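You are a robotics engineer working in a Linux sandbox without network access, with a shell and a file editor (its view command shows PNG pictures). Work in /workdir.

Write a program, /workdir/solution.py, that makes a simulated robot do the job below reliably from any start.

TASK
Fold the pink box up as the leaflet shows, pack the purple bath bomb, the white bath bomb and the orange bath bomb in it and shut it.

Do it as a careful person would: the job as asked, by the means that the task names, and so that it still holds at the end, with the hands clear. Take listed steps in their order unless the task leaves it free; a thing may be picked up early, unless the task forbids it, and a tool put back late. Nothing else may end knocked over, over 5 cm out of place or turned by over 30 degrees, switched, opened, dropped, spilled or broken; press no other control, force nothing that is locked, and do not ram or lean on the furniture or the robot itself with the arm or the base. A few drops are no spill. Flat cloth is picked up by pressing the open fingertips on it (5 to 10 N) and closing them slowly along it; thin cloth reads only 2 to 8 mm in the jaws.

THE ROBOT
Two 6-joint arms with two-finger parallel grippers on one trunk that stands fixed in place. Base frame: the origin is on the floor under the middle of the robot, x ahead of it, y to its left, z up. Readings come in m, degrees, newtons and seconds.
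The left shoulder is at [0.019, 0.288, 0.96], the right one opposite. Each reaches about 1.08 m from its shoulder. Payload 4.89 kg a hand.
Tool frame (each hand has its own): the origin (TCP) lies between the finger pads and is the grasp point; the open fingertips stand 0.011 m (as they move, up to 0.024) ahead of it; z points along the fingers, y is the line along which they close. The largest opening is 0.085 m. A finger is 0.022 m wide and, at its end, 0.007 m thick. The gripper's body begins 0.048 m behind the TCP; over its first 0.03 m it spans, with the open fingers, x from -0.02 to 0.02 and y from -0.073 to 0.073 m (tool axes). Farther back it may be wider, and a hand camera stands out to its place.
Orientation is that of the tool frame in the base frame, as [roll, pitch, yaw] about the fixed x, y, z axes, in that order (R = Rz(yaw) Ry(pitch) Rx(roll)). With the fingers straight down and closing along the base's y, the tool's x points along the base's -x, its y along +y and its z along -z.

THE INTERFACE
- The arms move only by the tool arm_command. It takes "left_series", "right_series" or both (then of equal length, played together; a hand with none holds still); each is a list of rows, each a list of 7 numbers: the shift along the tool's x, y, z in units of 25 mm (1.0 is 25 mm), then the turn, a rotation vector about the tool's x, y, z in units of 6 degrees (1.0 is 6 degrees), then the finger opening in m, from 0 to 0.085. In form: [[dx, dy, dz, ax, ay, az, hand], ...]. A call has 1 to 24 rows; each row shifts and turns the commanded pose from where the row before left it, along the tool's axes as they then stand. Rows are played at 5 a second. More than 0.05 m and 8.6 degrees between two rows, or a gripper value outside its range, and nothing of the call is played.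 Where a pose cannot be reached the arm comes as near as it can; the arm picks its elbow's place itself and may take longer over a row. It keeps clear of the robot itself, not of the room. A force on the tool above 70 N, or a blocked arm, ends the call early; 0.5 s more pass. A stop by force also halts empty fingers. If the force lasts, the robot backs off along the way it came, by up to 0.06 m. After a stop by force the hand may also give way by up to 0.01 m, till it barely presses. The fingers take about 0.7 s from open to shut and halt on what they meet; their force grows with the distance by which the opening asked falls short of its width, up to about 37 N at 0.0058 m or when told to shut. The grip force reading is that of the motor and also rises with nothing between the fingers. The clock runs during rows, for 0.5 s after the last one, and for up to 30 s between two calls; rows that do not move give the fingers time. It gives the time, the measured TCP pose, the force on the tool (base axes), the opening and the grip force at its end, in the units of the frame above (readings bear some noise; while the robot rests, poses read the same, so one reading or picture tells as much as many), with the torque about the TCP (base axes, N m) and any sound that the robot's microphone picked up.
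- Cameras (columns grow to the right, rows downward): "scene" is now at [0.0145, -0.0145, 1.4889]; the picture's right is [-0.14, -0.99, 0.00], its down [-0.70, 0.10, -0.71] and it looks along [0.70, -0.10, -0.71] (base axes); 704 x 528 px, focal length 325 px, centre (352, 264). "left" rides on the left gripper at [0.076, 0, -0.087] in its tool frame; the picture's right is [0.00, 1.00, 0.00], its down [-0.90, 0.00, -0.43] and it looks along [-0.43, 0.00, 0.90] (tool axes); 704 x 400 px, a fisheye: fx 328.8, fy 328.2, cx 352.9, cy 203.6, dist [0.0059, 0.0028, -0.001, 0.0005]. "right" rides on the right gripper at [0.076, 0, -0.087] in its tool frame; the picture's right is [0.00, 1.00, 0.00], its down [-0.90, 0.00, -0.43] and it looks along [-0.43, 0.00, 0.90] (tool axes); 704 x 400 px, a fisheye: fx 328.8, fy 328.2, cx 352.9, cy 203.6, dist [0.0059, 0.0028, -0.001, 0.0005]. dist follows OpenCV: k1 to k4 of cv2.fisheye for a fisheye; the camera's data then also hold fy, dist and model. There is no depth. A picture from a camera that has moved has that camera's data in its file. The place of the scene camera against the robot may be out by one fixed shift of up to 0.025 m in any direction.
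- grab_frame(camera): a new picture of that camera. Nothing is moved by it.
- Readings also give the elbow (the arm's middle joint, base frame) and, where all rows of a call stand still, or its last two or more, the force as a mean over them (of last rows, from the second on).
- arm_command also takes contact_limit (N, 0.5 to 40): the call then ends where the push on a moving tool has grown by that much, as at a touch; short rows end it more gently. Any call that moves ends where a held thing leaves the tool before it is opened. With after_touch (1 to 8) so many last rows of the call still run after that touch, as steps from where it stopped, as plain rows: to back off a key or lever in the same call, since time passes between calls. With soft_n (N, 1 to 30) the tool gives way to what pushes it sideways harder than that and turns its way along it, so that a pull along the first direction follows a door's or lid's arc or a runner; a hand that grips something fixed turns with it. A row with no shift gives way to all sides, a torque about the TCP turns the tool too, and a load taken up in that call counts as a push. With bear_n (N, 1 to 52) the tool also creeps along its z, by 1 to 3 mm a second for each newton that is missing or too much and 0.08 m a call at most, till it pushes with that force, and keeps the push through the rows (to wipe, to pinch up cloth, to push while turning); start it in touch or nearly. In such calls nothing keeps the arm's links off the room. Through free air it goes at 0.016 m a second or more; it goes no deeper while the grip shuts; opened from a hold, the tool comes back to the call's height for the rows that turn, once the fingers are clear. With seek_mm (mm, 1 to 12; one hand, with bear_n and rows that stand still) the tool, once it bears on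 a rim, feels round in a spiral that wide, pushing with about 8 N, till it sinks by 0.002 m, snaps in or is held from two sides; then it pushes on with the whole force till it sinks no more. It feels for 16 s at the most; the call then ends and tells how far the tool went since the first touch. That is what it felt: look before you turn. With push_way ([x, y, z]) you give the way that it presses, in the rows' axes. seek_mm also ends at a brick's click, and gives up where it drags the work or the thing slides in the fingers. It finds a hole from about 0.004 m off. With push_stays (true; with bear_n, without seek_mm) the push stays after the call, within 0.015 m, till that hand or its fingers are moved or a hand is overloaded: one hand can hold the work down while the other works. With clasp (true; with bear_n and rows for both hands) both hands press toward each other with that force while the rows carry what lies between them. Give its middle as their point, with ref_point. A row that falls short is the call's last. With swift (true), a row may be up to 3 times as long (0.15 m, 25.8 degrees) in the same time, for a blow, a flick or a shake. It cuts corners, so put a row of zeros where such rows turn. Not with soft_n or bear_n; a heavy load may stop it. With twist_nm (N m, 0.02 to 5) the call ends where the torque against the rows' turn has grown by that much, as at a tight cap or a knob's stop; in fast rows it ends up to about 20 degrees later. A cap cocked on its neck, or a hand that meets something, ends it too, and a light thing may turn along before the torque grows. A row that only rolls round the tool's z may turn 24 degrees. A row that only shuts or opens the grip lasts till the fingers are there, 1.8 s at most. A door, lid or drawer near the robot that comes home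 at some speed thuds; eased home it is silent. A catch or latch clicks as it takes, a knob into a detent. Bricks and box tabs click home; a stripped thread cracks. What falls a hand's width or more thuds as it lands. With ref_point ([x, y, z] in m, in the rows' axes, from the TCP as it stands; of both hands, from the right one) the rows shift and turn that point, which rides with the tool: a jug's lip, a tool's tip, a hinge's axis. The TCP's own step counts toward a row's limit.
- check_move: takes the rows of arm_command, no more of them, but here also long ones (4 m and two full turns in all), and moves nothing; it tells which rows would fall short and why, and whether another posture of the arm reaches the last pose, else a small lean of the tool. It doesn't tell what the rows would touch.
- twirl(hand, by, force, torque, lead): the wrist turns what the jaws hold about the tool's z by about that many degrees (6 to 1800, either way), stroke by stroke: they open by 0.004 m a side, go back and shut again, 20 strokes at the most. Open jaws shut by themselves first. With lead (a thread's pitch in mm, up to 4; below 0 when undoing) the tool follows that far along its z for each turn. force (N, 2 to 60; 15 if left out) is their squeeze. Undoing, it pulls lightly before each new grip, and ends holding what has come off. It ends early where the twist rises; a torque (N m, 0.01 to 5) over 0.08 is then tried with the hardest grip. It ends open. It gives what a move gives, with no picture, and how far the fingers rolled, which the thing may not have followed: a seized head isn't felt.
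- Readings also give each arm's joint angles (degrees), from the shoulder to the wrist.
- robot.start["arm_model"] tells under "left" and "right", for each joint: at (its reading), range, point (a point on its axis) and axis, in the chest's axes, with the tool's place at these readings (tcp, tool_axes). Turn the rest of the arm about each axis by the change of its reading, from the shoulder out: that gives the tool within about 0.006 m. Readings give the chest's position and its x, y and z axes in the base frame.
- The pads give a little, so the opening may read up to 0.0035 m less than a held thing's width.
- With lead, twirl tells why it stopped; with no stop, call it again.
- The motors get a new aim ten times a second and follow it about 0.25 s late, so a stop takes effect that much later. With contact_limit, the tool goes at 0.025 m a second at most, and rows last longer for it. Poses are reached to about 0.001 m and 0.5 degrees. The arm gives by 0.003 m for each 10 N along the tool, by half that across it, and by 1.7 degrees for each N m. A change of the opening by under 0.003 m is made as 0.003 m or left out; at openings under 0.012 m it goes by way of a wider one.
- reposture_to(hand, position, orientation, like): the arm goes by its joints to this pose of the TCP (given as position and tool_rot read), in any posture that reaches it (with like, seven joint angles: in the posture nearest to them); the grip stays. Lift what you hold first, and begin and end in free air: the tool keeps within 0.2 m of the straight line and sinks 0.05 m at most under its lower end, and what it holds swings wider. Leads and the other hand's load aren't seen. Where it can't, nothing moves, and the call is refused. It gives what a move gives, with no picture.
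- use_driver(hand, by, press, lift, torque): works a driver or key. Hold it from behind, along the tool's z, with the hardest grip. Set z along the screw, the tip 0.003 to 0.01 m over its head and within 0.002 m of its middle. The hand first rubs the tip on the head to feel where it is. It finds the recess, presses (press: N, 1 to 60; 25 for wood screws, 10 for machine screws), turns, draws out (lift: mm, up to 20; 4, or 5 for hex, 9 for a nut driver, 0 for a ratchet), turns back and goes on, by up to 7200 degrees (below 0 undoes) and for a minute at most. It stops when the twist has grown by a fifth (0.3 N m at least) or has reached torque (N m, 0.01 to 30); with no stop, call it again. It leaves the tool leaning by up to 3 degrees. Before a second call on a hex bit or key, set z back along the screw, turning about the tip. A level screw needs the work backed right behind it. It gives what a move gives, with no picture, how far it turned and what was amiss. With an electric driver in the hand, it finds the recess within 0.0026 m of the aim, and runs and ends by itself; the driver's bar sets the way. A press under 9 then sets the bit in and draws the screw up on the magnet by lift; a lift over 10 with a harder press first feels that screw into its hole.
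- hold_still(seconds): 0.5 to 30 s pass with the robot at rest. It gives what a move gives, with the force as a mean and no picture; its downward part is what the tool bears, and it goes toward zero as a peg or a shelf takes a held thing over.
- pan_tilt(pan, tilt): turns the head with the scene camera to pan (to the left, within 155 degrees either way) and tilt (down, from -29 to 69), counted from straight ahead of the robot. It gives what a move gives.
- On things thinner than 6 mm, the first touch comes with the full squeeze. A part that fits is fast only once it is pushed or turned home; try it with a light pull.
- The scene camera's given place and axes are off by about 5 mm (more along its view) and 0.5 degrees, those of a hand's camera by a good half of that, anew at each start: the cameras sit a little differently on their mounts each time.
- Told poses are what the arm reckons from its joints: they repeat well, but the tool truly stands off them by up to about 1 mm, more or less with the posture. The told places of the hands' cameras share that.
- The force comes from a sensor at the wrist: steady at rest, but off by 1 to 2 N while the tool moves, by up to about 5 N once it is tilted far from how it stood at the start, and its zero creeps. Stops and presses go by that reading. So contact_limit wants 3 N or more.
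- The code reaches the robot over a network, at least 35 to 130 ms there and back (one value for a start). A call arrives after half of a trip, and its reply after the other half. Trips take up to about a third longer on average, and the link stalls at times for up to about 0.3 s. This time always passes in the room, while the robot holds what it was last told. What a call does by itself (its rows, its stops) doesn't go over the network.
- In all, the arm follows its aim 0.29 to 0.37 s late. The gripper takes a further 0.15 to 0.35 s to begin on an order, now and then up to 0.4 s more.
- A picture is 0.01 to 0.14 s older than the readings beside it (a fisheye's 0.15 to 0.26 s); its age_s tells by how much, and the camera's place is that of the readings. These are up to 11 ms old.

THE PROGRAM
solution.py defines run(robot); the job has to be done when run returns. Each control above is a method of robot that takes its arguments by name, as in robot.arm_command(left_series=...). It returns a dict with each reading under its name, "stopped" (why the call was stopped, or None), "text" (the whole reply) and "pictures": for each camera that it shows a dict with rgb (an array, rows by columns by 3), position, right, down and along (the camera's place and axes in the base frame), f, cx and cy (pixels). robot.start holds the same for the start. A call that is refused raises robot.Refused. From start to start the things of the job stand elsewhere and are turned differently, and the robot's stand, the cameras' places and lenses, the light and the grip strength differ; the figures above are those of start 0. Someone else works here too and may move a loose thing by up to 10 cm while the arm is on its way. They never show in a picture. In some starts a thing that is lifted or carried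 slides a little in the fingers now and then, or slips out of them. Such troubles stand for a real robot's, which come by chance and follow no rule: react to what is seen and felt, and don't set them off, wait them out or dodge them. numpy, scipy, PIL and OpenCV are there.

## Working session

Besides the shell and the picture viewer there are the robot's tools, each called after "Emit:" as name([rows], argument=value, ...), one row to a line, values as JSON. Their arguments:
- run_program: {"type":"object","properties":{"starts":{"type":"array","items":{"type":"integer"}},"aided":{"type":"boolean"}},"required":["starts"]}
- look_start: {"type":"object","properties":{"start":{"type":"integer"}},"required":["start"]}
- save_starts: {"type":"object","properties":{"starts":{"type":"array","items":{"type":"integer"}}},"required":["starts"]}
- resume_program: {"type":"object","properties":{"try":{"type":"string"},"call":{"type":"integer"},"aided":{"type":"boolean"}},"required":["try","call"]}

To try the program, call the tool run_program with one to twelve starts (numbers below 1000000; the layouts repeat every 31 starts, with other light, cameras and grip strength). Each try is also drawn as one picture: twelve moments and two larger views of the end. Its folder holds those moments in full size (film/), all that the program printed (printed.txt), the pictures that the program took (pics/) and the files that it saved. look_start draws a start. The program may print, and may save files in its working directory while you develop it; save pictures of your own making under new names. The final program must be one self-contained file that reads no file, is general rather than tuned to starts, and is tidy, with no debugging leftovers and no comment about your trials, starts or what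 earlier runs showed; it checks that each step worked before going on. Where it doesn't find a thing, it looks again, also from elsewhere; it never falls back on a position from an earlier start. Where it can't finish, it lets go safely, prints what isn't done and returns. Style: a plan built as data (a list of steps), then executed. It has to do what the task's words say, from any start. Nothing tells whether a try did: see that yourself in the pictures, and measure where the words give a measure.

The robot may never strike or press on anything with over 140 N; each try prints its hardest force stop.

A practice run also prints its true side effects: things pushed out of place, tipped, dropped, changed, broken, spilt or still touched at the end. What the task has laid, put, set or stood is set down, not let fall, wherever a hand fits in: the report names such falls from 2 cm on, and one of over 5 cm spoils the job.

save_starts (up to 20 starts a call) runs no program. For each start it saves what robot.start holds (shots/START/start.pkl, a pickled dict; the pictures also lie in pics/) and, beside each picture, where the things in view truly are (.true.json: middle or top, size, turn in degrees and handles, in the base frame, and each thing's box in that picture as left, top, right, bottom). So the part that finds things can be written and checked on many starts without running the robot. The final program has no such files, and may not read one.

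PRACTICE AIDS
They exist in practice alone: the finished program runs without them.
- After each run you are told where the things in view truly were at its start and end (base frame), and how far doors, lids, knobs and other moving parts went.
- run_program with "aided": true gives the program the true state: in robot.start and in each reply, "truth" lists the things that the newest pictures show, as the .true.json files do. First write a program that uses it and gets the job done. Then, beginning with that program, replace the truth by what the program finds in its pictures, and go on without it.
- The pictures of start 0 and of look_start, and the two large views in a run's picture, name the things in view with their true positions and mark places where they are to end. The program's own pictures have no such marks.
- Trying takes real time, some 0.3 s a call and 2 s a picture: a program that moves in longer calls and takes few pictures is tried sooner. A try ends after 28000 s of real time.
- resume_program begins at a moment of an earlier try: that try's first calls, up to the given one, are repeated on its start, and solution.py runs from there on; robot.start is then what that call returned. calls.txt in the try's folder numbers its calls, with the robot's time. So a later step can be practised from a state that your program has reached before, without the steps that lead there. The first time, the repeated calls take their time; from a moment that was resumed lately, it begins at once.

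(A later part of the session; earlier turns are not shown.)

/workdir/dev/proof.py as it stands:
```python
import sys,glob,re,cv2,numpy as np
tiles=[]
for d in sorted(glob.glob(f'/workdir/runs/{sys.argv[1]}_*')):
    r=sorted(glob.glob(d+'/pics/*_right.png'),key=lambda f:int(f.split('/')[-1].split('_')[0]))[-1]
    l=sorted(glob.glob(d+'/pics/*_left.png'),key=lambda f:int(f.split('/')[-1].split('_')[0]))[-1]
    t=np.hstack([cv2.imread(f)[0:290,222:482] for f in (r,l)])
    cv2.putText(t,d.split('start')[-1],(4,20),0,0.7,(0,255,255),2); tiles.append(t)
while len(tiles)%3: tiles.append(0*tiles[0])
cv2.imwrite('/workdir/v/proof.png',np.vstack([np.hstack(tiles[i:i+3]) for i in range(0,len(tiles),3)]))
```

Emit:
run_program(starts=[93000,93002,93005,93007,93010,93012,93015,93017,93020,93022,93026,93030])

```text
start 93000: the program ran to its end; ended at 670 s after 259 calls; force stops 0; side effects: none; picture: runs/073_start93000/film.png
truly, at the start (base frame, m): pink box middle [0.73, 0.008, 0.741], turned -15.0 degrees; purple bath bomb middle [0.673, -0.277, 0.75], turned 125.0 degrees; pink box inside top [0.73, 0.01, 0.743], turned -15.0 degrees; white bath bomb middle [0.818, -0.364, 0.751], turned 29.0 degrees; orange bath bomb middle [0.861, -0.237, 0.75], turned 94.0 degrees; pink box left back ear middle [0.655, 0.144, 0.741], turned to 0.0 degrees (shut 90.0, open 0.0); pink box left side middle [0.626, 0.036, 0.741], turned to -0.0 degrees (shut 90.0, open 0.0); pink box back wall middle [0.759, 0.116, 0.741], turned to -0.0 degrees (shut 90.0, open 0.0); pink box left lid wing middle [0.694, 0.248, 0.741], turned to 0.0 degrees (shut 90.0, open 0.0); pink box left front ear middle [0.597, -0.073, 0.741], turned to -0.0 degrees (shut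 90.0, open 0.0); pink box lid middle [0.787, 0.22, 0.741], turned to 0.0 degrees (shut 90.0, open 0.0); pink box front wall middle [0.701, -0.101, 0.741], turned to -0.0 degrees (shut 90.0, open 0.0); pink box right back ear middle [0.862, 0.088, 0.741], turned to 0.0 degrees (shut 90.0, open 0.0); pink box right side middle [0.833, -0.02, 0.741], turned to -0.0 degrees (shut 90.0, open 0.0); pink box wall top middle [0.693, -0.128, 0.741], turned to -0.0 degrees (shut 90.0, open 0.0); pink box right lid wing middle [0.881, 0.198, 0.741], turned to 0.0 degrees (shut 90.0, open 0.0)
truly, at the end (base frame, m): pink box inside top [0.719, 0.014, 0.743], turned -4.0 degrees; pink box left back ear middle [0.671, 0.1, 0.767], turned to 89.8 degrees (shut 90.0, open 0.0); pink box wall top middle [0.713, -0.071, 0.793], turned to 82.8 degrees (shut 90.0, open 0.0); pink box back wall middle [0.724, 0.099, 0.767], turned to 90.3 degrees (shut 90.0, open 0.0)
truly, parts that move: pink box left back ear turns from 90 (shut) to 0 (open) degrees: 0 at the start, -34.7 to 151.4 on the way, 89.8 at the end; pink box left side turns from 90 (shut) to 0 (open) degrees: -0 at the start, -0 to 148.3 on the way, 89.5 at the end; pink box back wall turns from 90 (shut) to 0 (open) degrees: -0 at the start, -0.2 to 90.5 on the way, 90.3 at the end; pink box left lid wing turns from 90 (shut) to 0 (open) degrees: 0 at the start, 0 to 101.5 on the way, 87.9 at the end; pink box left front ear turns from 90 (shut) to 0 (open) degrees: -0 at the start, -34.8 to 156.3 on the way, 89.6 at the end; pink box lid turns from 90 (shut) to 0 (open) degrees: 0 at the start, -0.4 to 92.2 on the way, 92.2 at the end; pink box front wall turns from 90 (shut) to 0 (open) degrees: -0 at the start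, -0.9 to 90.6 on the way, 89.5 at the end; pink box right back ear turns from 90 (shut) to 0 (open) degrees: 0 at the start, -27.9 to 147.9 on the way, 85.5 at the end
The box is folded, packed and shut.

start 93002: the program ran to its end; ended at 768 s after 310 calls; force stops 0; side effects: none; picture: runs/073_start93002/film.png
truly, at the start (base frame, m): pink box middle [0.859, 0.227, 0.741], turned -2.0 degrees; purple bath bomb middle [0.772, -0.13, 0.75], turned 161.0 degrees; pink box inside top [0.859, 0.228, 0.743], turned -2.0 degrees; white bath bomb middle [0.904, -0.148, 0.751], turned -137.0 degrees; orange bath bomb middle [0.966, -0.069, 0.75], turned 169.0 degrees; pink box left back ear middle [0.756, 0.342, 0.741], turned to 0.0 degrees (shut 90.0, open 0.0); pink box left side middle [0.752, 0.23, 0.741], turned to -0.0 degrees (shut 90.0, open 0.0); pink box left lid wing middle [0.769, 0.452, 0.741], turned to 0.0 degrees (shut 90.0, open 0.0); pink box back wall middle [0.863, 0.339, 0.741], turned to -0.0 degrees (shut 90.0, open 0.0); pink box left front ear middle [0.749, 0.118, 0.741], turned to -0.0 degrees (shut 90.0, open 0.0); pink box lid middle [0.866, 0.446, 0.741], turned to 0.0 degrees (shut 90.0, open 0.0); pink box front wall middle [0.856, 0.115, 0.741], turned to -0.0 degrees (shut 90.0, open 0.0); pink box wall top middle [0.855, 0.086, 0.741], turned to -0.0 degrees (shut 90.0, open 0.0); pink box right back ear middle [0.97, 0.335, 0.741], turned to 0.0 degrees (shut 90.0, open 0.0); pink box inner wall middle [0.854, 0.057, 0.741], turned to -0.0 degrees (shut 90.0, open 0.0); pink box lid flap middle [0.869, 0.548, 0.741], turned to 0.0 degrees (shut 90.0, open 0.0)
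truly, at the end (base frame, m): pink box inside top [0.787, 0.029, 0.743], turned 0.0 degrees; pink box left back ear middle [0.734, 0.111, 0.767], turned to 89.9 degrees (shut 90.0, open 0.0)
truly, parts that move: pink box left back ear turns from 90 (shut) to 0 (open) degrees: 0 at the start, -38.6 to 151.6 on the way, 89.9 at the end; pink box left side turns from 90 (shut) to 0 (open) degrees: -0 at the start, -0 to 149.3 on the way, 89.5 at the end; pink box left lid wing turns from 90 (shut) to 0 (open) degrees: 0 at the start, 0 to 105.1 on the way, 87.9 at the end; pink box back wall turns from 90 (shut) to 0 (open) degrees: -0 at the start, -0.3 to 90.5 on the way, 90.4 at the end; pink box left front ear turns from 90 (shut) to 0 (open) degrees: -0 at the start, -38.7 to 158.8 on the way, 89.6 at the end; pink box lid turns from 90 (shut) to 0 (open) degrees: 0 at the start, -0.4 to 92.1 on the way, 92.1 at the end; pink box front wall turns from 90 (shut) to 0 (open) degrees: -0 at the start, -0.7 to 90.6 on the way, 89.5 at the end; pink box wall top turns from 90 (shut) to 0 (open) degrees: -0 at the start, -0.3 to 83.3 on the way, 82.2 at the end
While trying to pack the purple bath bomb: the purple bath bomb slipped out.
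The box is folded, packed and shut.

start 93005: the program ran to its end; ended at 760 s after 324 calls; force stops 0; side effects: none; picture: runs/073_start93005/film.png
truly, at the start (base frame, m): pink box middle [0.76, 0.071, 0.741], turned 31.0 degrees; purple bath bomb middle [0.703, -0.198, 0.75], turned -72.0 degrees; pink box inside top [0.759, 0.073, 0.743], turned 31.0 degrees; white bath bomb middle [0.825, -0.185, 0.751], turned 148.0 degrees; orange bath bomb middle [1.004, -0.127, 0.75], turned -159.0 degrees; pink box left lid wing middle [0.562, 0.211, 0.741], turned to 0.0 degrees (shut 90.0, open 0.0); pink box left back ear middle [0.611, 0.111, 0.741], turned to 0.0 degrees (shut 90.0, open 0.0); pink box lid middle [0.646, 0.258, 0.741], turned to -0.0 degrees (shut 90.0, open 0.0); pink box back wall middle [0.702, 0.167, 0.741], turned to -0.0 degrees (shut 90.0, open 0.0); pink box left side middle [0.669, 0.015, 0.741], turned to 0.0 degrees (shut 90.0, open 0.0); pink box lid flap middle [0.593, 0.346, 0.741], turned to 0.0 degrees (shut 90.0, open 0.0); pink box right lid wing middle [0.727, 0.312, 0.741], turned to 0.0 degrees (shut 90.0, open 0.0); pink box left front ear middle [0.727, -0.081, 0.741], turned to -0.0 degrees (shut 90.0, open 0.0); pink box right back ear middle [0.793, 0.222, 0.741], turned to 0.0 degrees (shut 90.0, open 0.0)
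truly, at the end (base frame, m): pink box inside top [0.703, 0.08, 0.743], turned 5.0 degrees; pink box back wall middle [0.696, 0.164, 0.767], turned to 90.4 degrees (shut 90.0, open 0.0)
truly, parts that move: pink box left lid wing turns from 90 (shut) to 0 (open) degrees: 0 at the start, 0 to 102.8 on the way, 87.9 at the end; pink box left back ear turns from 90 (shut) to 0 (open) degrees: 0 at the start, -34.2 to 153.6 on the way, 89.9 at the end; pink box lid turns from 90 (shut) to 0 (open) degrees: -0 at the start, -0.4 to 92.1 on the way, 92.1 at the end; pink box back wall turns from 90 (shut) to 0 (open) degrees: -0 at the start, -0.2 to 90.5 on the way, 90.4 at the end; pink box left side turns from 90 (shut) to 0 (open) degrees: 0 at the start, 0 to 148.2 on the way, 89.5 at the end; pink box lid flap turns from 90 (shut) to 0 (open) degrees: 0 at the start, 0 to 165.4 on the way, 98.9 at the end; pink box right lid wing turns from 90 (shut) to 0 (open) degrees: 0 at the start, 0 to 155.7 on the way, 92.8 at the end; pink box left front ear turns from 90 (shut) to 0 (open) degrees: -0 at the start, -34.2 to 156.5 on the way, 89.6 at the end
While trying to crease the near wing: the near wing slipped off the finger.
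While trying to fold up the far wing: the far wing slipped off the finger.
While trying to pack the white bath bomb: the fingers missed the white bath bomb.
The box is folded, packed and shut.

start 93007: the program ran to its end; ended at 688 s after 274 calls; force stops 0; side effects: none; picture: runs/073_start93007/film.png
truly, at the start (base frame, m): pink box middle [0.77, 0.081, 0.741], turned 17.0 degrees; purple bath bomb middle [0.727, -0.254, 0.75], turned 58.0 degrees; pink box inside top [0.77, 0.083, 0.743], turned 17.0 degrees; white bath bomb middle [0.859, -0.249, 0.751], turned -96.0 degrees; orange bath bomb middle [0.924, -0.17, 0.75], turned -6.0 degrees; pink box left back ear middle [0.636, 0.157, 0.741], turned to 0.0 degrees (shut 90.0, open 0.0); pink box left lid wing middle [0.614, 0.267, 0.741], turned to 0.0 degrees (shut 90.0, open 0.0); pink box left front ear middle [0.7, -0.057, 0.741], turned to -0.0 degrees (shut 90.0, open 0.0); pink box left side middle [0.667, 0.05, 0.741], turned to -0.0 degrees (shut 90.0, open 0.0); pink box inner wall middle [0.818, -0.082, 0.741], turned to -0.0 degrees (shut 90.0, open 0.0); pink box lid middle [0.707, 0.291, 0.741], turned to 0.0 degrees (shut 90.0, open 0.0); pink box back wall middle [0.738, 0.189, 0.741], turned to -0.0 degrees (shut 90.0, open 0.0); pink box wall top middle [0.81, -0.054, 0.741], turned to -0.0 degrees (shut 90.0, open 0.0); pink box lid flap middle [0.678, 0.389, 0.741], turned to 0.0 degrees (shut 90.0, open 0.0); pink box front wall middle [0.802, -0.027, 0.741], turned to -0.0 degrees (shut 90.0, open 0.0); pink box right lid wing middle [0.799, 0.322, 0.741], turned to 0.0 degrees (shut 90.0, open 0.0)
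truly, at the end (base frame, m): pink box inside top [0.69, 0.081, 0.743], turned 3.0 degrees; pink box left back ear middle [0.632, 0.159, 0.767], turned to 89.9 degrees (shut 90.0, open 0.0); pink box back wall middle [0.685, 0.165, 0.767], turned to 90.4 degrees (shut 90.0, open 0.0)
truly, parts that move: pink box left back ear turns from 90 (shut) to 0 (open) degrees: 0 at the start, -34.6 to 151.8 on the way, 89.9 at the end; pink box left lid wing turns from 90 (shut) to 0 (open) degrees: 0 at the start, 0 to 103.7 on the way, 87.9 at the end; pink box left front ear turns from 90 (shut) to 0 (open) degrees: -0 at the start, -34.7 to 155.8 on the way, 89.6 at the end; pink box left side turns from 90 (shut) to 0 (open) degrees: -0 at the start, -0 to 148.3 on the way, 89.5 at the end; pink box inner wall turns from 90 (shut) to 0 (open) degrees: -0 at the start, -0 to 136 on the way, 96.6 at the end; pink box lid turns from 90 (shut) to 0 (open) degrees: 0 at the start, -0.4 to 92.2 on the way, 92.2 at the end; pink box back wall turns from 90 (shut) to 0 (open) degrees: -0 at the start, -0.2 to 90.5 on the way, 90.4 at the end; pink box wall top turns from 90 (shut) to 0 (open) degrees: -0 at the start, -0.3 to 83.2 on the way, 82.5 at the end
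The box is folded, packed and shut.

start 93010: the program ran to its end; ended at 714 s after 292 calls; force stops 0; side effects: none; picture: runs/073_start93010/film.png
truly, at the start (base frame, m): pink box middle [0.724, 0.169, 0.741], turned 12.0 degrees; purple bath bomb middle [0.798, -0.347, 0.75], turned -81.0 degrees; pink box inside top [0.724, 0.17, 0.743], turned 12.0 degrees; white bath bomb middle [0.812, -0.123, 0.751], turned -112.0 degrees; orange bath bomb middle [1.031, -0.076, 0.75], turned 29.0 degrees; pink box left back ear middle [0.597, 0.256, 0.741], turned to 0.0 degrees (shut 90.0, open 0.0); pink box left side middle [0.619, 0.147, 0.741], turned to -0.0 degrees (shut 90.0, open 0.0); pink box back wall middle [0.701, 0.278, 0.741], turned to -0.0 degrees (shut 90.0, open 0.0); pink box left lid wing middle [0.584, 0.367, 0.741], turned to 0.0 degrees (shut 90.0, open 0.0); pink box lid middle [0.68, 0.383, 0.741], turned to 0.0 degrees (shut 90.0, open 0.0); pink box left front ear middle [0.642, 0.037, 0.741], turned to -0.0 degrees (shut 90.0, open 0.0); pink box right back ear middle [0.806, 0.3, 0.741], turned to 0.0 degrees (shut 90.0, open 0.0); pink box front wall middle [0.747, 0.059, 0.741], turned to -0.0 degrees (shut 90.0, open 0.0); pink box right side middle [0.829, 0.19, 0.741], turned to -0.0 degrees (shut 90.0, open 0.0); pink box right lid wing middle [0.774, 0.406, 0.741], turned to 0.0 degrees (shut 90.0, open 0.0); pink box lid flap middle [0.659, 0.483, 0.741], turned to 0.0 degrees (shut 90.0, open 0.0)
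truly, at the end (base frame, m): pink box inside top [0.697, 0.151, 0.743], turned 5.0 degrees; pink box back wall middle [0.69, 0.235, 0.767], turned to 90.4 degrees (shut 90.0, open 0.0); pink box lid middle [0.697, 0.154, 0.789], turned to 92.2 degrees (shut 90.0, open 0.0); pink box left lid wing middle [0.62, 0.145, 0.769], turned to 87.9 degrees (shut 90.0, open 0.0); pink box left side middle [0.616, 0.142, 0.767], turned to 89.5 degrees (shut 90.0, open 0.0)
truly, parts that move: pink box left back ear turns from 90 (shut) to 0 (open) degrees: 0 at the start, -39.9 to 151.8 on the way, 89.9 at the end; pink box left side turns from 90 (shut) to 0 (open) degrees: -0 at the start, -0 to 149.6 on the way, 89.5 at the end; pink box back wall turns from 90 (shut) to 0 (open) degrees: -0 at the start, -0.4 to 90.5 on the way, 90.4 at the end; pink box left lid wing turns from 90 (shut) to 0 (open) degrees: 0 at the start, 0 to 103.5 on the way, 87.9 at the end; pink box lid turns from 90 (shut) to 0 (open) degrees: 0 at the start, -0.4 to 92.2 on the way, 92.2 at the end; pink box left front ear turns from 90 (shut) to 0 (open) degrees: -0 at the start, -39.9 to 155.9 on the way, 89.6 at the end; pink box right back ear turns from 90 (shut) to 0 (open) degrees: 0 at the start, -27.9 to 150.4 on the way, 89.9 at the end; pink box front wall turns from 90 (shut) to 0 (open) degrees: -0 at the start, -0.2 to 90.6 on the way, 89.5 at the end
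While trying to pack the purple bath bomb: the fingers met something over the purple bath bomb.
While trying to pack the orange bath bomb: the orange bath bomb slipped out.
The box is folded, packed and shut.

start 93012: the program ran to its end; ended at 701 s after 292 calls; force stops 0; side effects: none; picture: runs/073_start93012/film.png
truly, at the start (base frame, m): pink box middle [0.818, 0.075, 0.741], turned 4.0 degrees; purple bath bomb middle [0.703, -0.2, 0.75], turned 158.0 degrees; pink box inside top [0.818, 0.077, 0.743], turned 4.0 degrees; white bath bomb middle [0.9, -0.245, 0.751], turned -12.0 degrees; orange bath bomb middle [0.946, -0.171, 0.75], turned -176.0 degrees; pink box left back ear middle [0.704, 0.18, 0.741], turned to 0.0 degrees (shut 90.0, open 0.0); pink box left lid wing middle [0.707, 0.291, 0.741], turned to 0.0 degrees (shut 90.0, open 0.0); pink box left side middle [0.711, 0.068, 0.741], turned to -0.0 degrees (shut 90.0, open 0.0); pink box back wall middle [0.81, 0.187, 0.741], turned to -0.0 degrees (shut 90.0, open 0.0); pink box left front ear middle [0.718, -0.044, 0.741], turned to -0.0 degrees (shut 90.0, open 0.0); pink box lid middle [0.804, 0.294, 0.741], turned to 0.0 degrees (shut 90.0, open 0.0); pink box lid flap middle [0.797, 0.396, 0.741], turned to 0.0 degrees (shut 90.0, open 0.0)
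truly, at the end (base frame, m): pink box inside top [0.752, 0.074, 0.743], turned 1.0 degrees; pink box left back ear middle [0.697, 0.154, 0.767], turned to 89.8 degrees (shut 90.0, open 0.0); pink box back wall middle [0.75, 0.158, 0.767], turned to 90.2 degrees (shut 90.0, open 0.0)
truly, parts that move: pink box left back ear turns from 90 (shut) to 0 (open) degrees: 0 at the start, -27.9 to 153.5 on the way, 89.8 at the end; pink box left lid wing turns from 90 (shut) to 0 (open) degrees: 0 at the start, 0 to 103.4 on the way, 87.9 at the end; pink box left side turns from 90 (shut) to 0 (open) degrees: -0 at the start, -0 to 146.7 on the way, 89.5 at the end; pink box back wall turns from 90 (shut) to 0 (open) degrees: -0 at the start, -0.2 to 90.5 on the way, 90.2 at the end; pink box left front ear turns from 90 (shut) to 0 (open) degrees: -0 at the start, -27.9 to 155.9 on the way, 89.6 at the end; pink box lid turns from 90 (shut) to 0 (open) degrees: 0 at the start, -0.4 to 92.3 on the way, 92.3 at the end; pink box lid flap turns from 90 (shut) to 0 (open) degrees: 0 at the start, 0 to 165.1 on the way, 98.6 at the end; pink box right back ear turns from 90 (shut) to 0 (open) degrees: 0 at the start, -27.9 to 148.3 on the way, 85.3 at the end
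While trying to crease the near wing: the near wing slipped off the finger.
The box is folded, packed and shut.

start 93015: the program ran to its end; ended at 658 s after 267 calls; force stops 0; side effects: none; picture: runs/073_start93015/film.png
truly, at the start (base frame, m): pink box middle [0.744, 0.11, 0.741], turned 15.0 degrees; purple bath bomb middle [0.743, -0.152, 0.75], turned 74.0 degrees; pink box inside top [0.744, 0.111, 0.743], turned 15.0 degrees; white bath bomb middle [0.938, -0.202, 0.751], turned 56.0 degrees; orange bath bomb middle [0.987, -0.1, 0.75], turned 127.0 degrees; pink box left back ear middle [0.612, 0.191, 0.741], turned to 0.0 degrees (shut 90.0, open 0.0); pink box left lid wing middle [0.594, 0.301, 0.741], turned to 0.0 degrees (shut 90.0, open 0.0); pink box back wall middle [0.716, 0.218, 0.741], turned to -0.0 degrees (shut 90.0, open 0.0); pink box left side middle [0.64, 0.083, 0.741], turned to -0.0 degrees (shut 90.0, open 0.0); pink box lid middle [0.689, 0.322, 0.741], turned to -0.0 degrees (shut 90.0, open 0.0); pink box lid flap middle [0.663, 0.421, 0.741], turned to 0.0 degrees (shut 90.0, open 0.0); pink box right back ear middle [0.819, 0.245, 0.741], turned to 0.0 degrees (shut 90.0, open 0.0); pink box right lid wing middle [0.781, 0.35, 0.741], turned to 0.0 degrees (shut 90.0, open 0.0); pink box left front ear middle [0.669, -0.026, 0.741], turned to -0.0 degrees (shut 90.0, open 0.0); pink box right side middle [0.848, 0.137, 0.741], turned to -0.0 degrees (shut 90.0, open 0.0); pink box front wall middle [0.773, 0.001, 0.741], turned to -0.0 degrees (shut 90.0, open 0.0)
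truly, at the end (base frame, m): pink box inside top [0.733, 0.098, 0.743], turned 0.0 degrees; pink box left back ear middle [0.68, 0.179, 0.767], turned to 89.9 degrees (shut 90.0, open 0.0); pink box back wall middle [0.733, 0.183, 0.767], turned to 90.4 degrees (shut 90.0, open 0.0); pink box left lid wing middle [0.655, 0.098, 0.769], turned to 87.9 degrees (shut 90.0, open 0.0); pink box left side middle [0.651, 0.096, 0.767], turned to 89.5 degrees (shut 90.0, open 0.0); pink box lid middle [0.733, 0.101, 0.789], turned to 92.2 degrees (shut 90.0, open 0.0)
truly, parts that move: pink box left back ear turns from 90 (shut) to 0 (open) degrees: 0 at the start, -36.1 to 153.7 on the way, 89.9 at the end; pink box left lid wing turns from 90 (shut) to 0 (open) degrees: 0 at the start, 0 to 100.1 on the way, 87.9 at the end; pink box back wall turns from 90 (shut) to 0 (open) degrees: -0 at the start, -2.9 to 90.5 on the way, 90.4 at the end; pink box left side turns from 90 (shut) to 0 (open) degrees: -0 at the start, -0 to 148.7 on the way, 89.5 at the end; pink box lid turns from 90 (shut) to 0 (open) degrees: -0 at the start, -0.4 to 92.2 on the way, 92.2 at the end; pink box lid flap turns from 90 (shut) to 0 (open) degrees: 0 at the start, 0 to 166 on the way, 99.2 at the end; pink box right back ear turns from 90 (shut) to 0 (open) degrees: 0 at the start, -28 to 147.2 on the way, 89.9 at the end; pink box right lid wing turns from 90 (shut) to 0 (open) degrees: 0 at the start, 0 to 157 on the way, 93.6 at the end
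The box is folded, packed and shut.

start 93017: the program ran to its end; ended at 742 s after 302 calls; force stops 0; side effects: none; picture: runs/073_start93017/film.png
truly, at the start (base frame, m): pink box middle [0.78, 0.194, 0.741], turned -30.0 degrees; purple bath bomb middle [0.668, -0.111, 0.75], turned 120.0 degrees; pink box inside top [0.781, 0.196, 0.743], turned -30.0 degrees; white bath bomb middle [0.815, -0.081, 0.751], turned -9.0 degrees; orange bath bomb middle [0.579, -0.035, 0.75], turned 62.0 degrees; pink box left back ear middle [0.744, 0.345, 0.741], turned to 0.0 degrees (shut 90.0, open 0.0); pink box left lid wing middle [0.809, 0.435, 0.741], turned to 0.0 degrees (shut 90.0, open 0.0); pink box left side middle [0.688, 0.248, 0.741], turned to 0.0 degrees (shut 90.0, open 0.0); pink box back wall middle [0.837, 0.291, 0.741], turned to -0.0 degrees (shut 90.0, open 0.0); pink box lid middle [0.891, 0.384, 0.741], turned to -0.0 degrees (shut 90.0, open 0.0); pink box left front ear middle [0.631, 0.151, 0.741], turned to -0.0 degrees (shut 90.0, open 0.0); leaflet middle [1.039, -0.112, 0.873], turned -136.0 degrees; pink box lid flap middle [0.943, 0.472, 0.741], turned to 0.0 degrees (shut 90.0, open 0.0); pink box inner wall middle [0.694, 0.048, 0.741], turned to -0.0 degrees (shut 90.0, open 0.0); pink box front wall middle [0.723, 0.097, 0.741], turned to -0.0 degrees (shut 90.0, open 0.0); pink box right back ear middle [0.929, 0.237, 0.741], turned to 0.0 degrees (shut 90.0, open 0.0)
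truly, at the end (base frame, m): pink box inside top [0.618, 0.065, 0.743], turned -40.0 degrees; pink box left back ear middle [0.63, 0.162, 0.767], turned to 89.9 degrees (shut 90.0, open 0.0); pink box left lid wing middle [0.559, 0.116, 0.769], turned to 87.9 degrees (shut 90.0, open 0.0); pink box left side middle [0.555, 0.117, 0.767], turned to 89.6 degrees (shut 90.0, open 0.0); pink box back wall middle [0.673, 0.13, 0.767], turned to 90.4 degrees (shut 90.0, open 0.0); pink box lid middle [0.62, 0.067, 0.789], turned to 92.1 degrees (shut 90.0, open 0.0)
truly, parts that move: pink box left back ear turns from 90 (shut) to 0 (open) degrees: 0 at the start, -27.9 to 152 on the way, 89.9 at the end; pink box left lid wing turns from 90 (shut) to 0 (open) degrees: 0 at the start, 0 to 101.8 on the way, 87.9 at the end; pink box left side turns from 90 (shut) to 0 (open) degrees: 0 at the start, 0 to 146.8 on the way, 89.6 at the end; pink box back wall turns from 90 (shut) to 0 (open) degrees: -0 at the start, -0.2 to 90.5 on the way, 90.4 at the end; pink box lid turns from 90 (shut) to 0 (open) degrees: -0 at the start, -0.5 to 92.2 on the way, 92.1 at the end; pink box left front ear turns from 90 (shut) to 0 (open) degrees: -0 at the start, -27.9 to 157.1 on the way, 89.6 at the end; pink box lid flap turns from 90 (shut) to 0 (open) degrees: 0 at the start, 0 to 166.5 on the way, 99.5 at the end; pink box inner wall turns from 90 (shut) to 0 (open) degrees: -0 at the start, -0 to 134.3 on the way, 97.4 at the end
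While trying to pack the purple bath bomb: the fingers missed the purple bath bomb.
The box is folded, packed and shut.

start 93020: the program ran to its end; ended at 748 s after 318 calls; force stops 0; side effects: none; picture: runs/073_start93020/film.png
truly, at the start (base frame, m): pink box middle [0.742, 0.291, 0.741], turned 35.0 degrees; purple bath bomb middle [0.807, -0.135, 0.75], turned -132.0 degrees; pink box inside top [0.741, 0.292, 0.743], turned 35.0 degrees; white bath bomb middle [1.043, -0.058, 0.751], turned -31.0 degrees; orange bath bomb middle [0.885, 0.031, 0.75], turned -72.0 degrees; pink box left lid wing middle [0.534, 0.417, 0.741], turned to 0.0 degrees (shut 90.0, open 0.0); pink box left back ear middle [0.59, 0.321, 0.741], turned to 0.0 degrees (shut 90.0, open 0.0); pink box lid middle [0.616, 0.47, 0.741], turned to -0.0 degrees (shut 90.0, open 0.0); pink box back wall middle [0.677, 0.383, 0.741], turned to -0.0 degrees (shut 90.0, open 0.0); pink box left side middle [0.654, 0.229, 0.741], turned to 0.0 degrees (shut 90.0, open 0.0); pink box lid flap middle [0.557, 0.554, 0.741], turned to 0.0 degrees (shut 90.0, open 0.0); pink box right lid wing middle [0.693, 0.529, 0.741], turned to 0.0 degrees (shut 90.0, open 0.0); pink box right back ear middle [0.765, 0.444, 0.741], turned to 0.0 degrees (shut 90.0, open 0.0); pink box left front ear middle [0.719, 0.137, 0.741], turned to -0.0 degrees (shut 90.0, open 0.0); pink box right side middle [0.829, 0.352, 0.741], turned to -0.0 degrees (shut 90.0, open 0.0); pink box front wall middle [0.806, 0.199, 0.741], turned to -0.0 degrees (shut 90.0, open 0.0)
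truly, at the end (base frame, m): pink box inside top [0.686, 0.12, 0.743], turned -3.0 degrees; pink box left back ear middle [0.637, 0.205, 0.767], turned to 89.9 degrees (shut 90.0, open 0.0); pink box back wall middle [0.69, 0.205, 0.767], turned to 90.3 degrees (shut 90.0, open 0.0); pink box left lid wing middle [0.608, 0.125, 0.769], turned to 87.9 degrees (shut 90.0, open 0.0); pink box left side middle [0.604, 0.123, 0.767], turned to 89.7 degrees (shut 90.0, open 0.0); pink box lid middle [0.686, 0.123, 0.789], turned to 92.2 degrees (shut 90.0, open 0.0); pink box right lid wing middle [0.763, 0.117, 0.769], turned to 90.0 degrees (shut 90.0, open 0.0)
truly, parts that move: pink box left lid wing turns from 90 (shut) to 0 (open) degrees: 0 at the start, 0 to 105.7 on the way, 87.9 at the end; pink box left back ear turns from 90 (shut) to 0 (open) degrees: 0 at the start, -40.4 to 152 on the way, 89.9 at the end; pink box lid turns from 90 (shut) to 0 (open) degrees: -0 at the start, -0.5 to 92.2 on the way, 92.2 at the end; pink box back wall turns from 90 (shut) to 0 (open) degrees: -0 at the start, -2.6 to 90.3 on the way, 90.3 at the end; pink box left side turns from 90 (shut) to 0 (open) degrees: 0 at the start, 0 to 149.7 on the way, 89.7 at the end; pink box lid flap turns from 90 (shut) to 0 (open) degrees: 0 at the start, 0 to 165.5 on the way, 98.9 at the end; pink box right lid wing turns from 90 (shut) to 0 (open) degrees: 0 at the start, 0 to 154.9 on the way, 90 at the end; pink box right back ear turns from 90 (shut) to 0 (open) degrees: 0 at the start, -27.9 to 151.8 on the way, 89.9 at the end
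While trying to crease the near wing: the near wing slipped off the finger.
The box is folded, packed and shut.

start 93022: the program ran to its end; ended at 672 s after 270 calls; force stops 0; side effects: none; picture: runs/073_start93022/film.png
truly, at the start (base frame, m): pink box middle [0.741, 0.024, 0.741], turned 0.0 degrees; purple bath bomb middle [0.734, -0.231, 0.75], turned -66.0 degrees; pink box inside top [0.741, 0.025, 0.743], turned 0.0 degrees; white bath bomb middle [0.978, -0.03, 0.751], turned -106.0 degrees; orange bath bomb middle [0.89, -0.25, 0.75], turned -140.0 degrees; pink box left back ear middle [0.633, 0.135, 0.741], turned to 0.0 degrees (shut 90.0, open 0.0); pink box left lid wing middle [0.643, 0.246, 0.741], turned to 0.0 degrees (shut 90.0, open 0.0); pink box left side middle [0.634, 0.023, 0.741], turned to -0.0 degrees (shut 90.0, open 0.0); pink box back wall middle [0.74, 0.136, 0.741], turned to -0.0 degrees (shut 90.0, open 0.0); pink box lid middle [0.74, 0.243, 0.741], turned to 0.0 degrees (shut 90.0, open 0.0); pink box left front ear middle [0.635, -0.09, 0.741], turned to -0.0 degrees (shut 90.0, open 0.0); pink box inner wall middle [0.743, -0.146, 0.741], turned to -0.0 degrees (shut 90.0, open 0.0); pink box lid flap middle [0.739, 0.345, 0.741], turned to 0.0 degrees (shut 90.0, open 0.0); pink box wall top middle [0.742, -0.117, 0.741], turned to -0.0 degrees (shut 90.0, open 0.0); pink box right back ear middle [0.847, 0.136, 0.741], turned to 0.0 degrees (shut 90.0, open 0.0); pink box right lid wing middle [0.836, 0.247, 0.741], turned to 0.0 degrees (shut 90.0, open 0.0)
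truly, at the end (base frame, m): pink box inside top [0.732, 0.039, 0.743], turned 2.0 degrees; pink box left back ear middle [0.676, 0.119, 0.767], turned to 89.9 degrees (shut 90.0, open 0.0); pink box back wall middle [0.729, 0.124, 0.767], turned to 90.3 degrees (shut 90.0, open 0.0)
truly, parts that move: pink box left back ear turns from 90 (shut) to 0 (open) degrees: 0 at the start, -30.8 to 150.3 on the way, 89.9 at the end; pink box left lid wing turns from 90 (shut) to 0 (open) degrees: 0 at the start, 0 to 103.3 on the way, 87.9 at the end; pink box left side turns from 90 (shut) to 0 (open) degrees: -0 at the start, -0 to 147.5 on the way, 89.5 at the end; pink box back wall turns from 90 (shut) to 0 (open) degrees: -0 at the start, -0.2 to 90.5 on the way, 90.3 at the end; pink box lid turns from 90 (shut) to 0 (open) degrees: 0 at the start, -0.4 to 92.1 on the way, 92.1 at the end; pink box left front ear turns from 90 (shut) to 0 (open) degrees: -0 at the start, -30.8 to 156.8 on the way, 89.6 at the end; pink box inner wall turns from 90 (shut) to 0 (open) degrees: -0 at the start, -0 to 135.4 on the way, 94.3 at the end; pink box lid flap turns from 90 (shut) to 0 (open) degrees: 0 at the start, 0 to 165 on the way, 97.2 at the end
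The box is folded, packed and shut.

start 93026: the program ran to its end; ended at 680 s after 269 calls; force stops 0; side effects: none; picture: runs/073_start93026/film.png
truly, at the start (base frame, m): pink box middle [0.792, 0.108, 0.741], turned -33.0 degrees; purple bath bomb middle [0.758, -0.129, 0.75], turned -92.0 degrees; pink box inside top [0.793, 0.109, 0.743], turned -33.0 degrees; white bath bomb middle [0.751, -0.245, 0.751], turned -128.0 degrees; orange bath bomb middle [1.007, -0.088, 0.75], turned 78.0 degrees; pink box left side middle [0.702, 0.166, 0.741], turned to -0.0 degrees (shut 90.0, open 0.0); pink box left front ear middle [0.641, 0.072, 0.741], turned to -0.0 degrees (shut 90.0, open 0.0); pink box left back ear middle [0.763, 0.26, 0.741], turned to 0.0 degrees (shut 90.0, open 0.0); pink box front wall middle [0.731, 0.014, 0.741], turned to -0.0 degrees (shut 90.0, open 0.0); pink box back wall middle [0.853, 0.202, 0.741], turned to -0.0 degrees (shut 90.0, open 0.0); pink box left lid wing middle [0.832, 0.348, 0.741], turned to 0.0 degrees (shut 90.0, open 0.0); pink box wall top middle [0.716, -0.011, 0.741], turned to -0.0 degrees (shut 90.0, open 0.0); pink box inner wall middle [0.7, -0.034, 0.741], turned to -0.0 degrees (shut 90.0, open 0.0); pink box lid middle [0.911, 0.292, 0.741], turned to 0.0 degrees (shut 90.0, open 0.0); pink box right side middle [0.882, 0.05, 0.741], turned to -0.0 degrees (shut 90.0, open 0.0); pink box right front ear middle [0.821, -0.045, 0.741], turned to -0.0 degrees (shut 90.0, open 0.0)
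truly, at the end (base frame, m): pink box inside top [0.723, 0.122, 0.743], turned -12.0 degrees; pink box left back ear middle [0.688, 0.213, 0.767], turned to 89.9 degrees (shut 90.0, open 0.0); pink box left lid wing middle [0.647, 0.138, 0.769], turned to 87.9 degrees (shut 90.0, open 0.0); pink box left side middle [0.643, 0.137, 0.767], turned to 89.5 degrees (shut 90.0, open 0.0); pink box back wall middle [0.74, 0.205, 0.767], turned to 90.4 degrees (shut 90.0, open 0.0); pink box lid middle [0.724, 0.125, 0.789], turned to 92.1 degrees (shut 90.0, open 0.0)
truly, parts that move: pink box left side turns from 90 (shut) to 0 (open) degrees: -0 at the start, -0 to 148.8 on the way, 89.5 at the end; pink box left front ear turns from 90 (shut) to 0 (open) degrees: -0 at the start, -36.6 to 155.5 on the way, 89.6 at the end; pink box left back ear turns from 90 (shut) to 0 (open) degrees: 0 at the start, -36.6 to 150.9 on the way, 89.9 at the end; pink box front wall turns from 90 (shut) to 0 (open) degrees: -0 at the start, -0.6 to 90.6 on the way, 89.5 at the end; pink box back wall turns from 90 (shut) to 0 (open) degrees: -0 at the start, -0.2 to 90.5 on the way, 90.4 at the end; pink box left lid wing turns from 90 (shut) to 0 (open) degrees: 0 at the start, 0 to 101.8 on the way, 87.9 at the end; pink box wall top turns from 90 (shut) to 0 (open) degrees: -0 at the start, -0.3 to 83.9 on the way, 82.1 at the end; pink box inner wall turns from 90 (shut) to 0 (open) degrees: -0 at the start, -0 to 136.7 on the way, 97.1 at the end
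The box is folded, packed and shut.

start 93030: the program ran to its end; ended at 783 s after 311 calls; force stops 0; side effects: none; picture: runs/073_start93030/film.png
truly, at the start (base frame, m): pink box middle [0.859, 0.238, 0.741], turned -4.0 degrees; purple bath bomb middle [0.833, -0.02, 0.75], turned -159.0 degrees; pink box inside top [0.859, 0.24, 0.743], turned -4.0 degrees; white bath bomb middle [0.739, -0.046, 0.751], turned -175.0 degrees; orange bath bomb middle [1.032, -0.178, 0.75], turned -84.0 degrees; pink box left side middle [0.752, 0.246, 0.741], turned to -0.0 degrees (shut 90.0, open 0.0); pink box left back ear middle [0.76, 0.357, 0.741], turned to 0.0 degrees (shut 90.0, open 0.0); pink box left front ear middle [0.744, 0.133, 0.741], turned to -0.0 degrees (shut 90.0, open 0.0); pink box left lid wing middle [0.778, 0.467, 0.741], turned to 0.0 degrees (shut 90.0, open 0.0); pink box back wall middle [0.867, 0.35, 0.741], turned to -0.0 degrees (shut 90.0, open 0.0); pink box front wall middle [0.851, 0.126, 0.741], turned to -0.0 degrees (shut 90.0, open 0.0); pink box lid middle [0.875, 0.457, 0.741], turned to 0.0 degrees (shut 90.0, open 0.0); pink box wall top middle [0.849, 0.097, 0.741], turned to -0.0 degrees (shut 90.0, open 0.0); pink box inner wall middle [0.847, 0.069, 0.741], turned to -0.0 degrees (shut 90.0, open 0.0)
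truly, at the end (base frame, m): pink box inside top [0.738, 0.088, 0.743], turned 0.0 degrees; pink box left back ear middle [0.685, 0.169, 0.767], turned to 89.9 degrees (shut 90.0, open 0.0); pink box back wall middle [0.738, 0.172, 0.767], turned to 90.4 degrees (shut 90.0, open 0.0)
truly, parts that move: pink box left side turns from 90 (shut) to 0 (open) degrees: -0 at the start, -0 to 148.5 on the way, 89.5 at the end; pink box left back ear turns from 90 (shut) to 0 (open) degrees: 0 at the start, -35.4 to 152.4 on the way, 89.9 at the end; pink box left front ear turns from 90 (shut) to 0 (open) degrees: -0 at the start, -35.5 to 156.3 on the way, 89.6 at the end; pink box left lid wing turns from 90 (shut) to 0 (open) degrees: 0 at the start, 0 to 98.2 on the way, 87.9 at the end; pink box back wall turns from 90 (shut) to 0 (open) degrees: -0 at the start, -0.2 to 90.5 on the way, 90.4 at the end; pink box front wall turns from 90 (shut) to 0 (open) degrees: -0 at the start, -0.6 to 90.6 on the way, 89.5 at the end; pink box lid turns from 90 (shut) to 0 (open) degrees: 0 at the start, -0.4 to 92.1 on the way, 92.1 at the end; pink box wall top turns from 90 (shut) to 0 (open) degrees: -0 at the start, -0.3 to 81.4 on the way, 80.4 at the end
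While trying to fold up the far wing: the far wing slipped off the finger.
The box is folded, packed and shut.
```

```bash
cd /workdir && cp -r src dev/src_073 && cp solution.py dev/solution_073.py && md5sum solution.py && python3 dev/proof.py 073 && python3 -c "
from PIL import Image
im=Image.open('v/proof.png'); im.resize((im.width*3//4,im.height*3//4)).save('v/proof.png')"; for s in 93002 93010; do ls runs/073_start$s/pics/*.png | xargs -n1 basename | tail -26 | tr '\n' ' '; echo; done
```

```text
fc457491c28a35312c3a7d4cbdfe56f0  solution.py
179_right.png 191_left.png 198_left.png 210_left.png 225_left.png 239_left.png 243_right.png 253_scene.png 255_left.png 258_right.png 260_right.png 270_right.png 276_right.png 282_right.png 284_right.png 290_right.png 296_right.png 298_right.png 300_right.png 310_right.png 316_right.png 322_right.png 324_right.png 331_left.png 340_left.png 355_left.png 
167_right.png 177_left.png 191_left.png 205_left.png 219_left.png 223_right.png 227_scene.png 229_left.png 232_right.png 238_right.png 245_right.png 247_right.png 253_right.png 260_right.png 262_right.png 264_right.png 276_right.png 285_scene.png 287_left.png 290_right.png 296_right.png 302_right.png 305_right.png 311_left.png 319_left.png 335_left.png 
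```

View /workdir/v/proof.png

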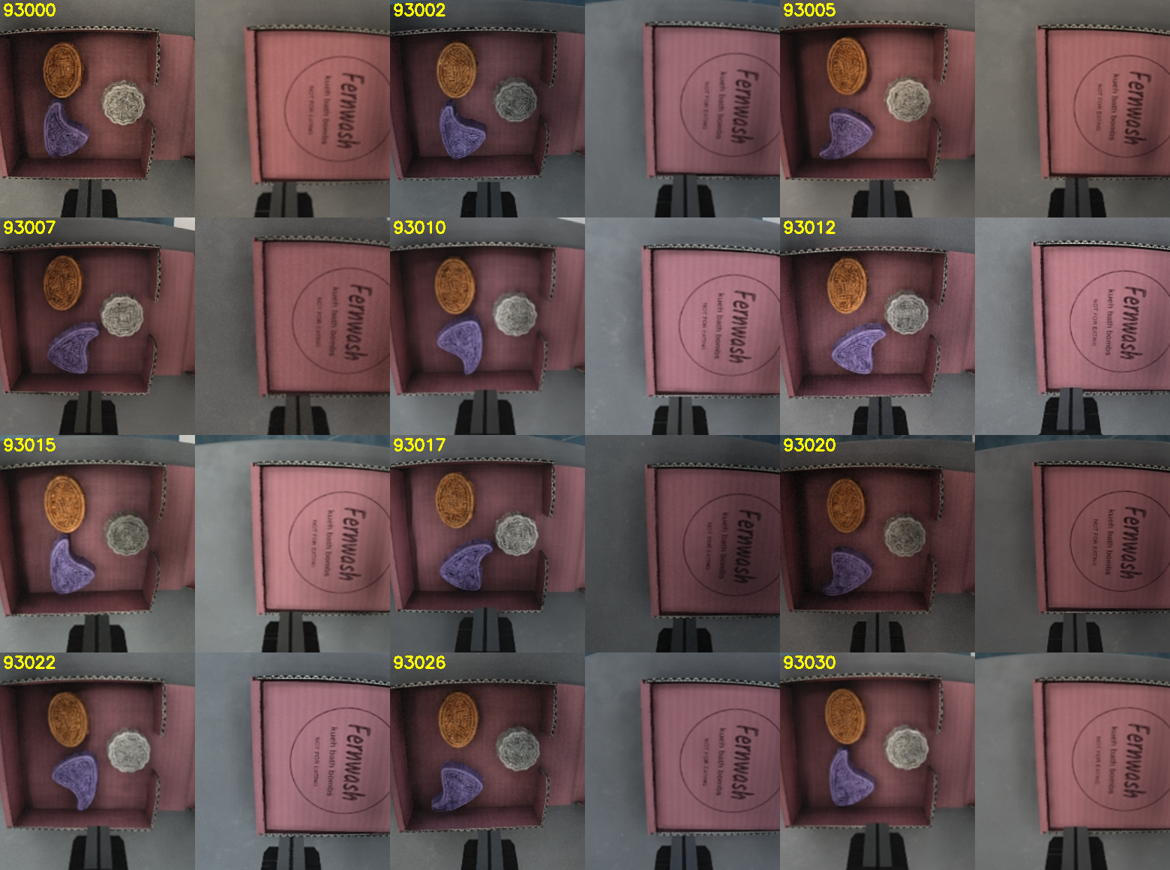

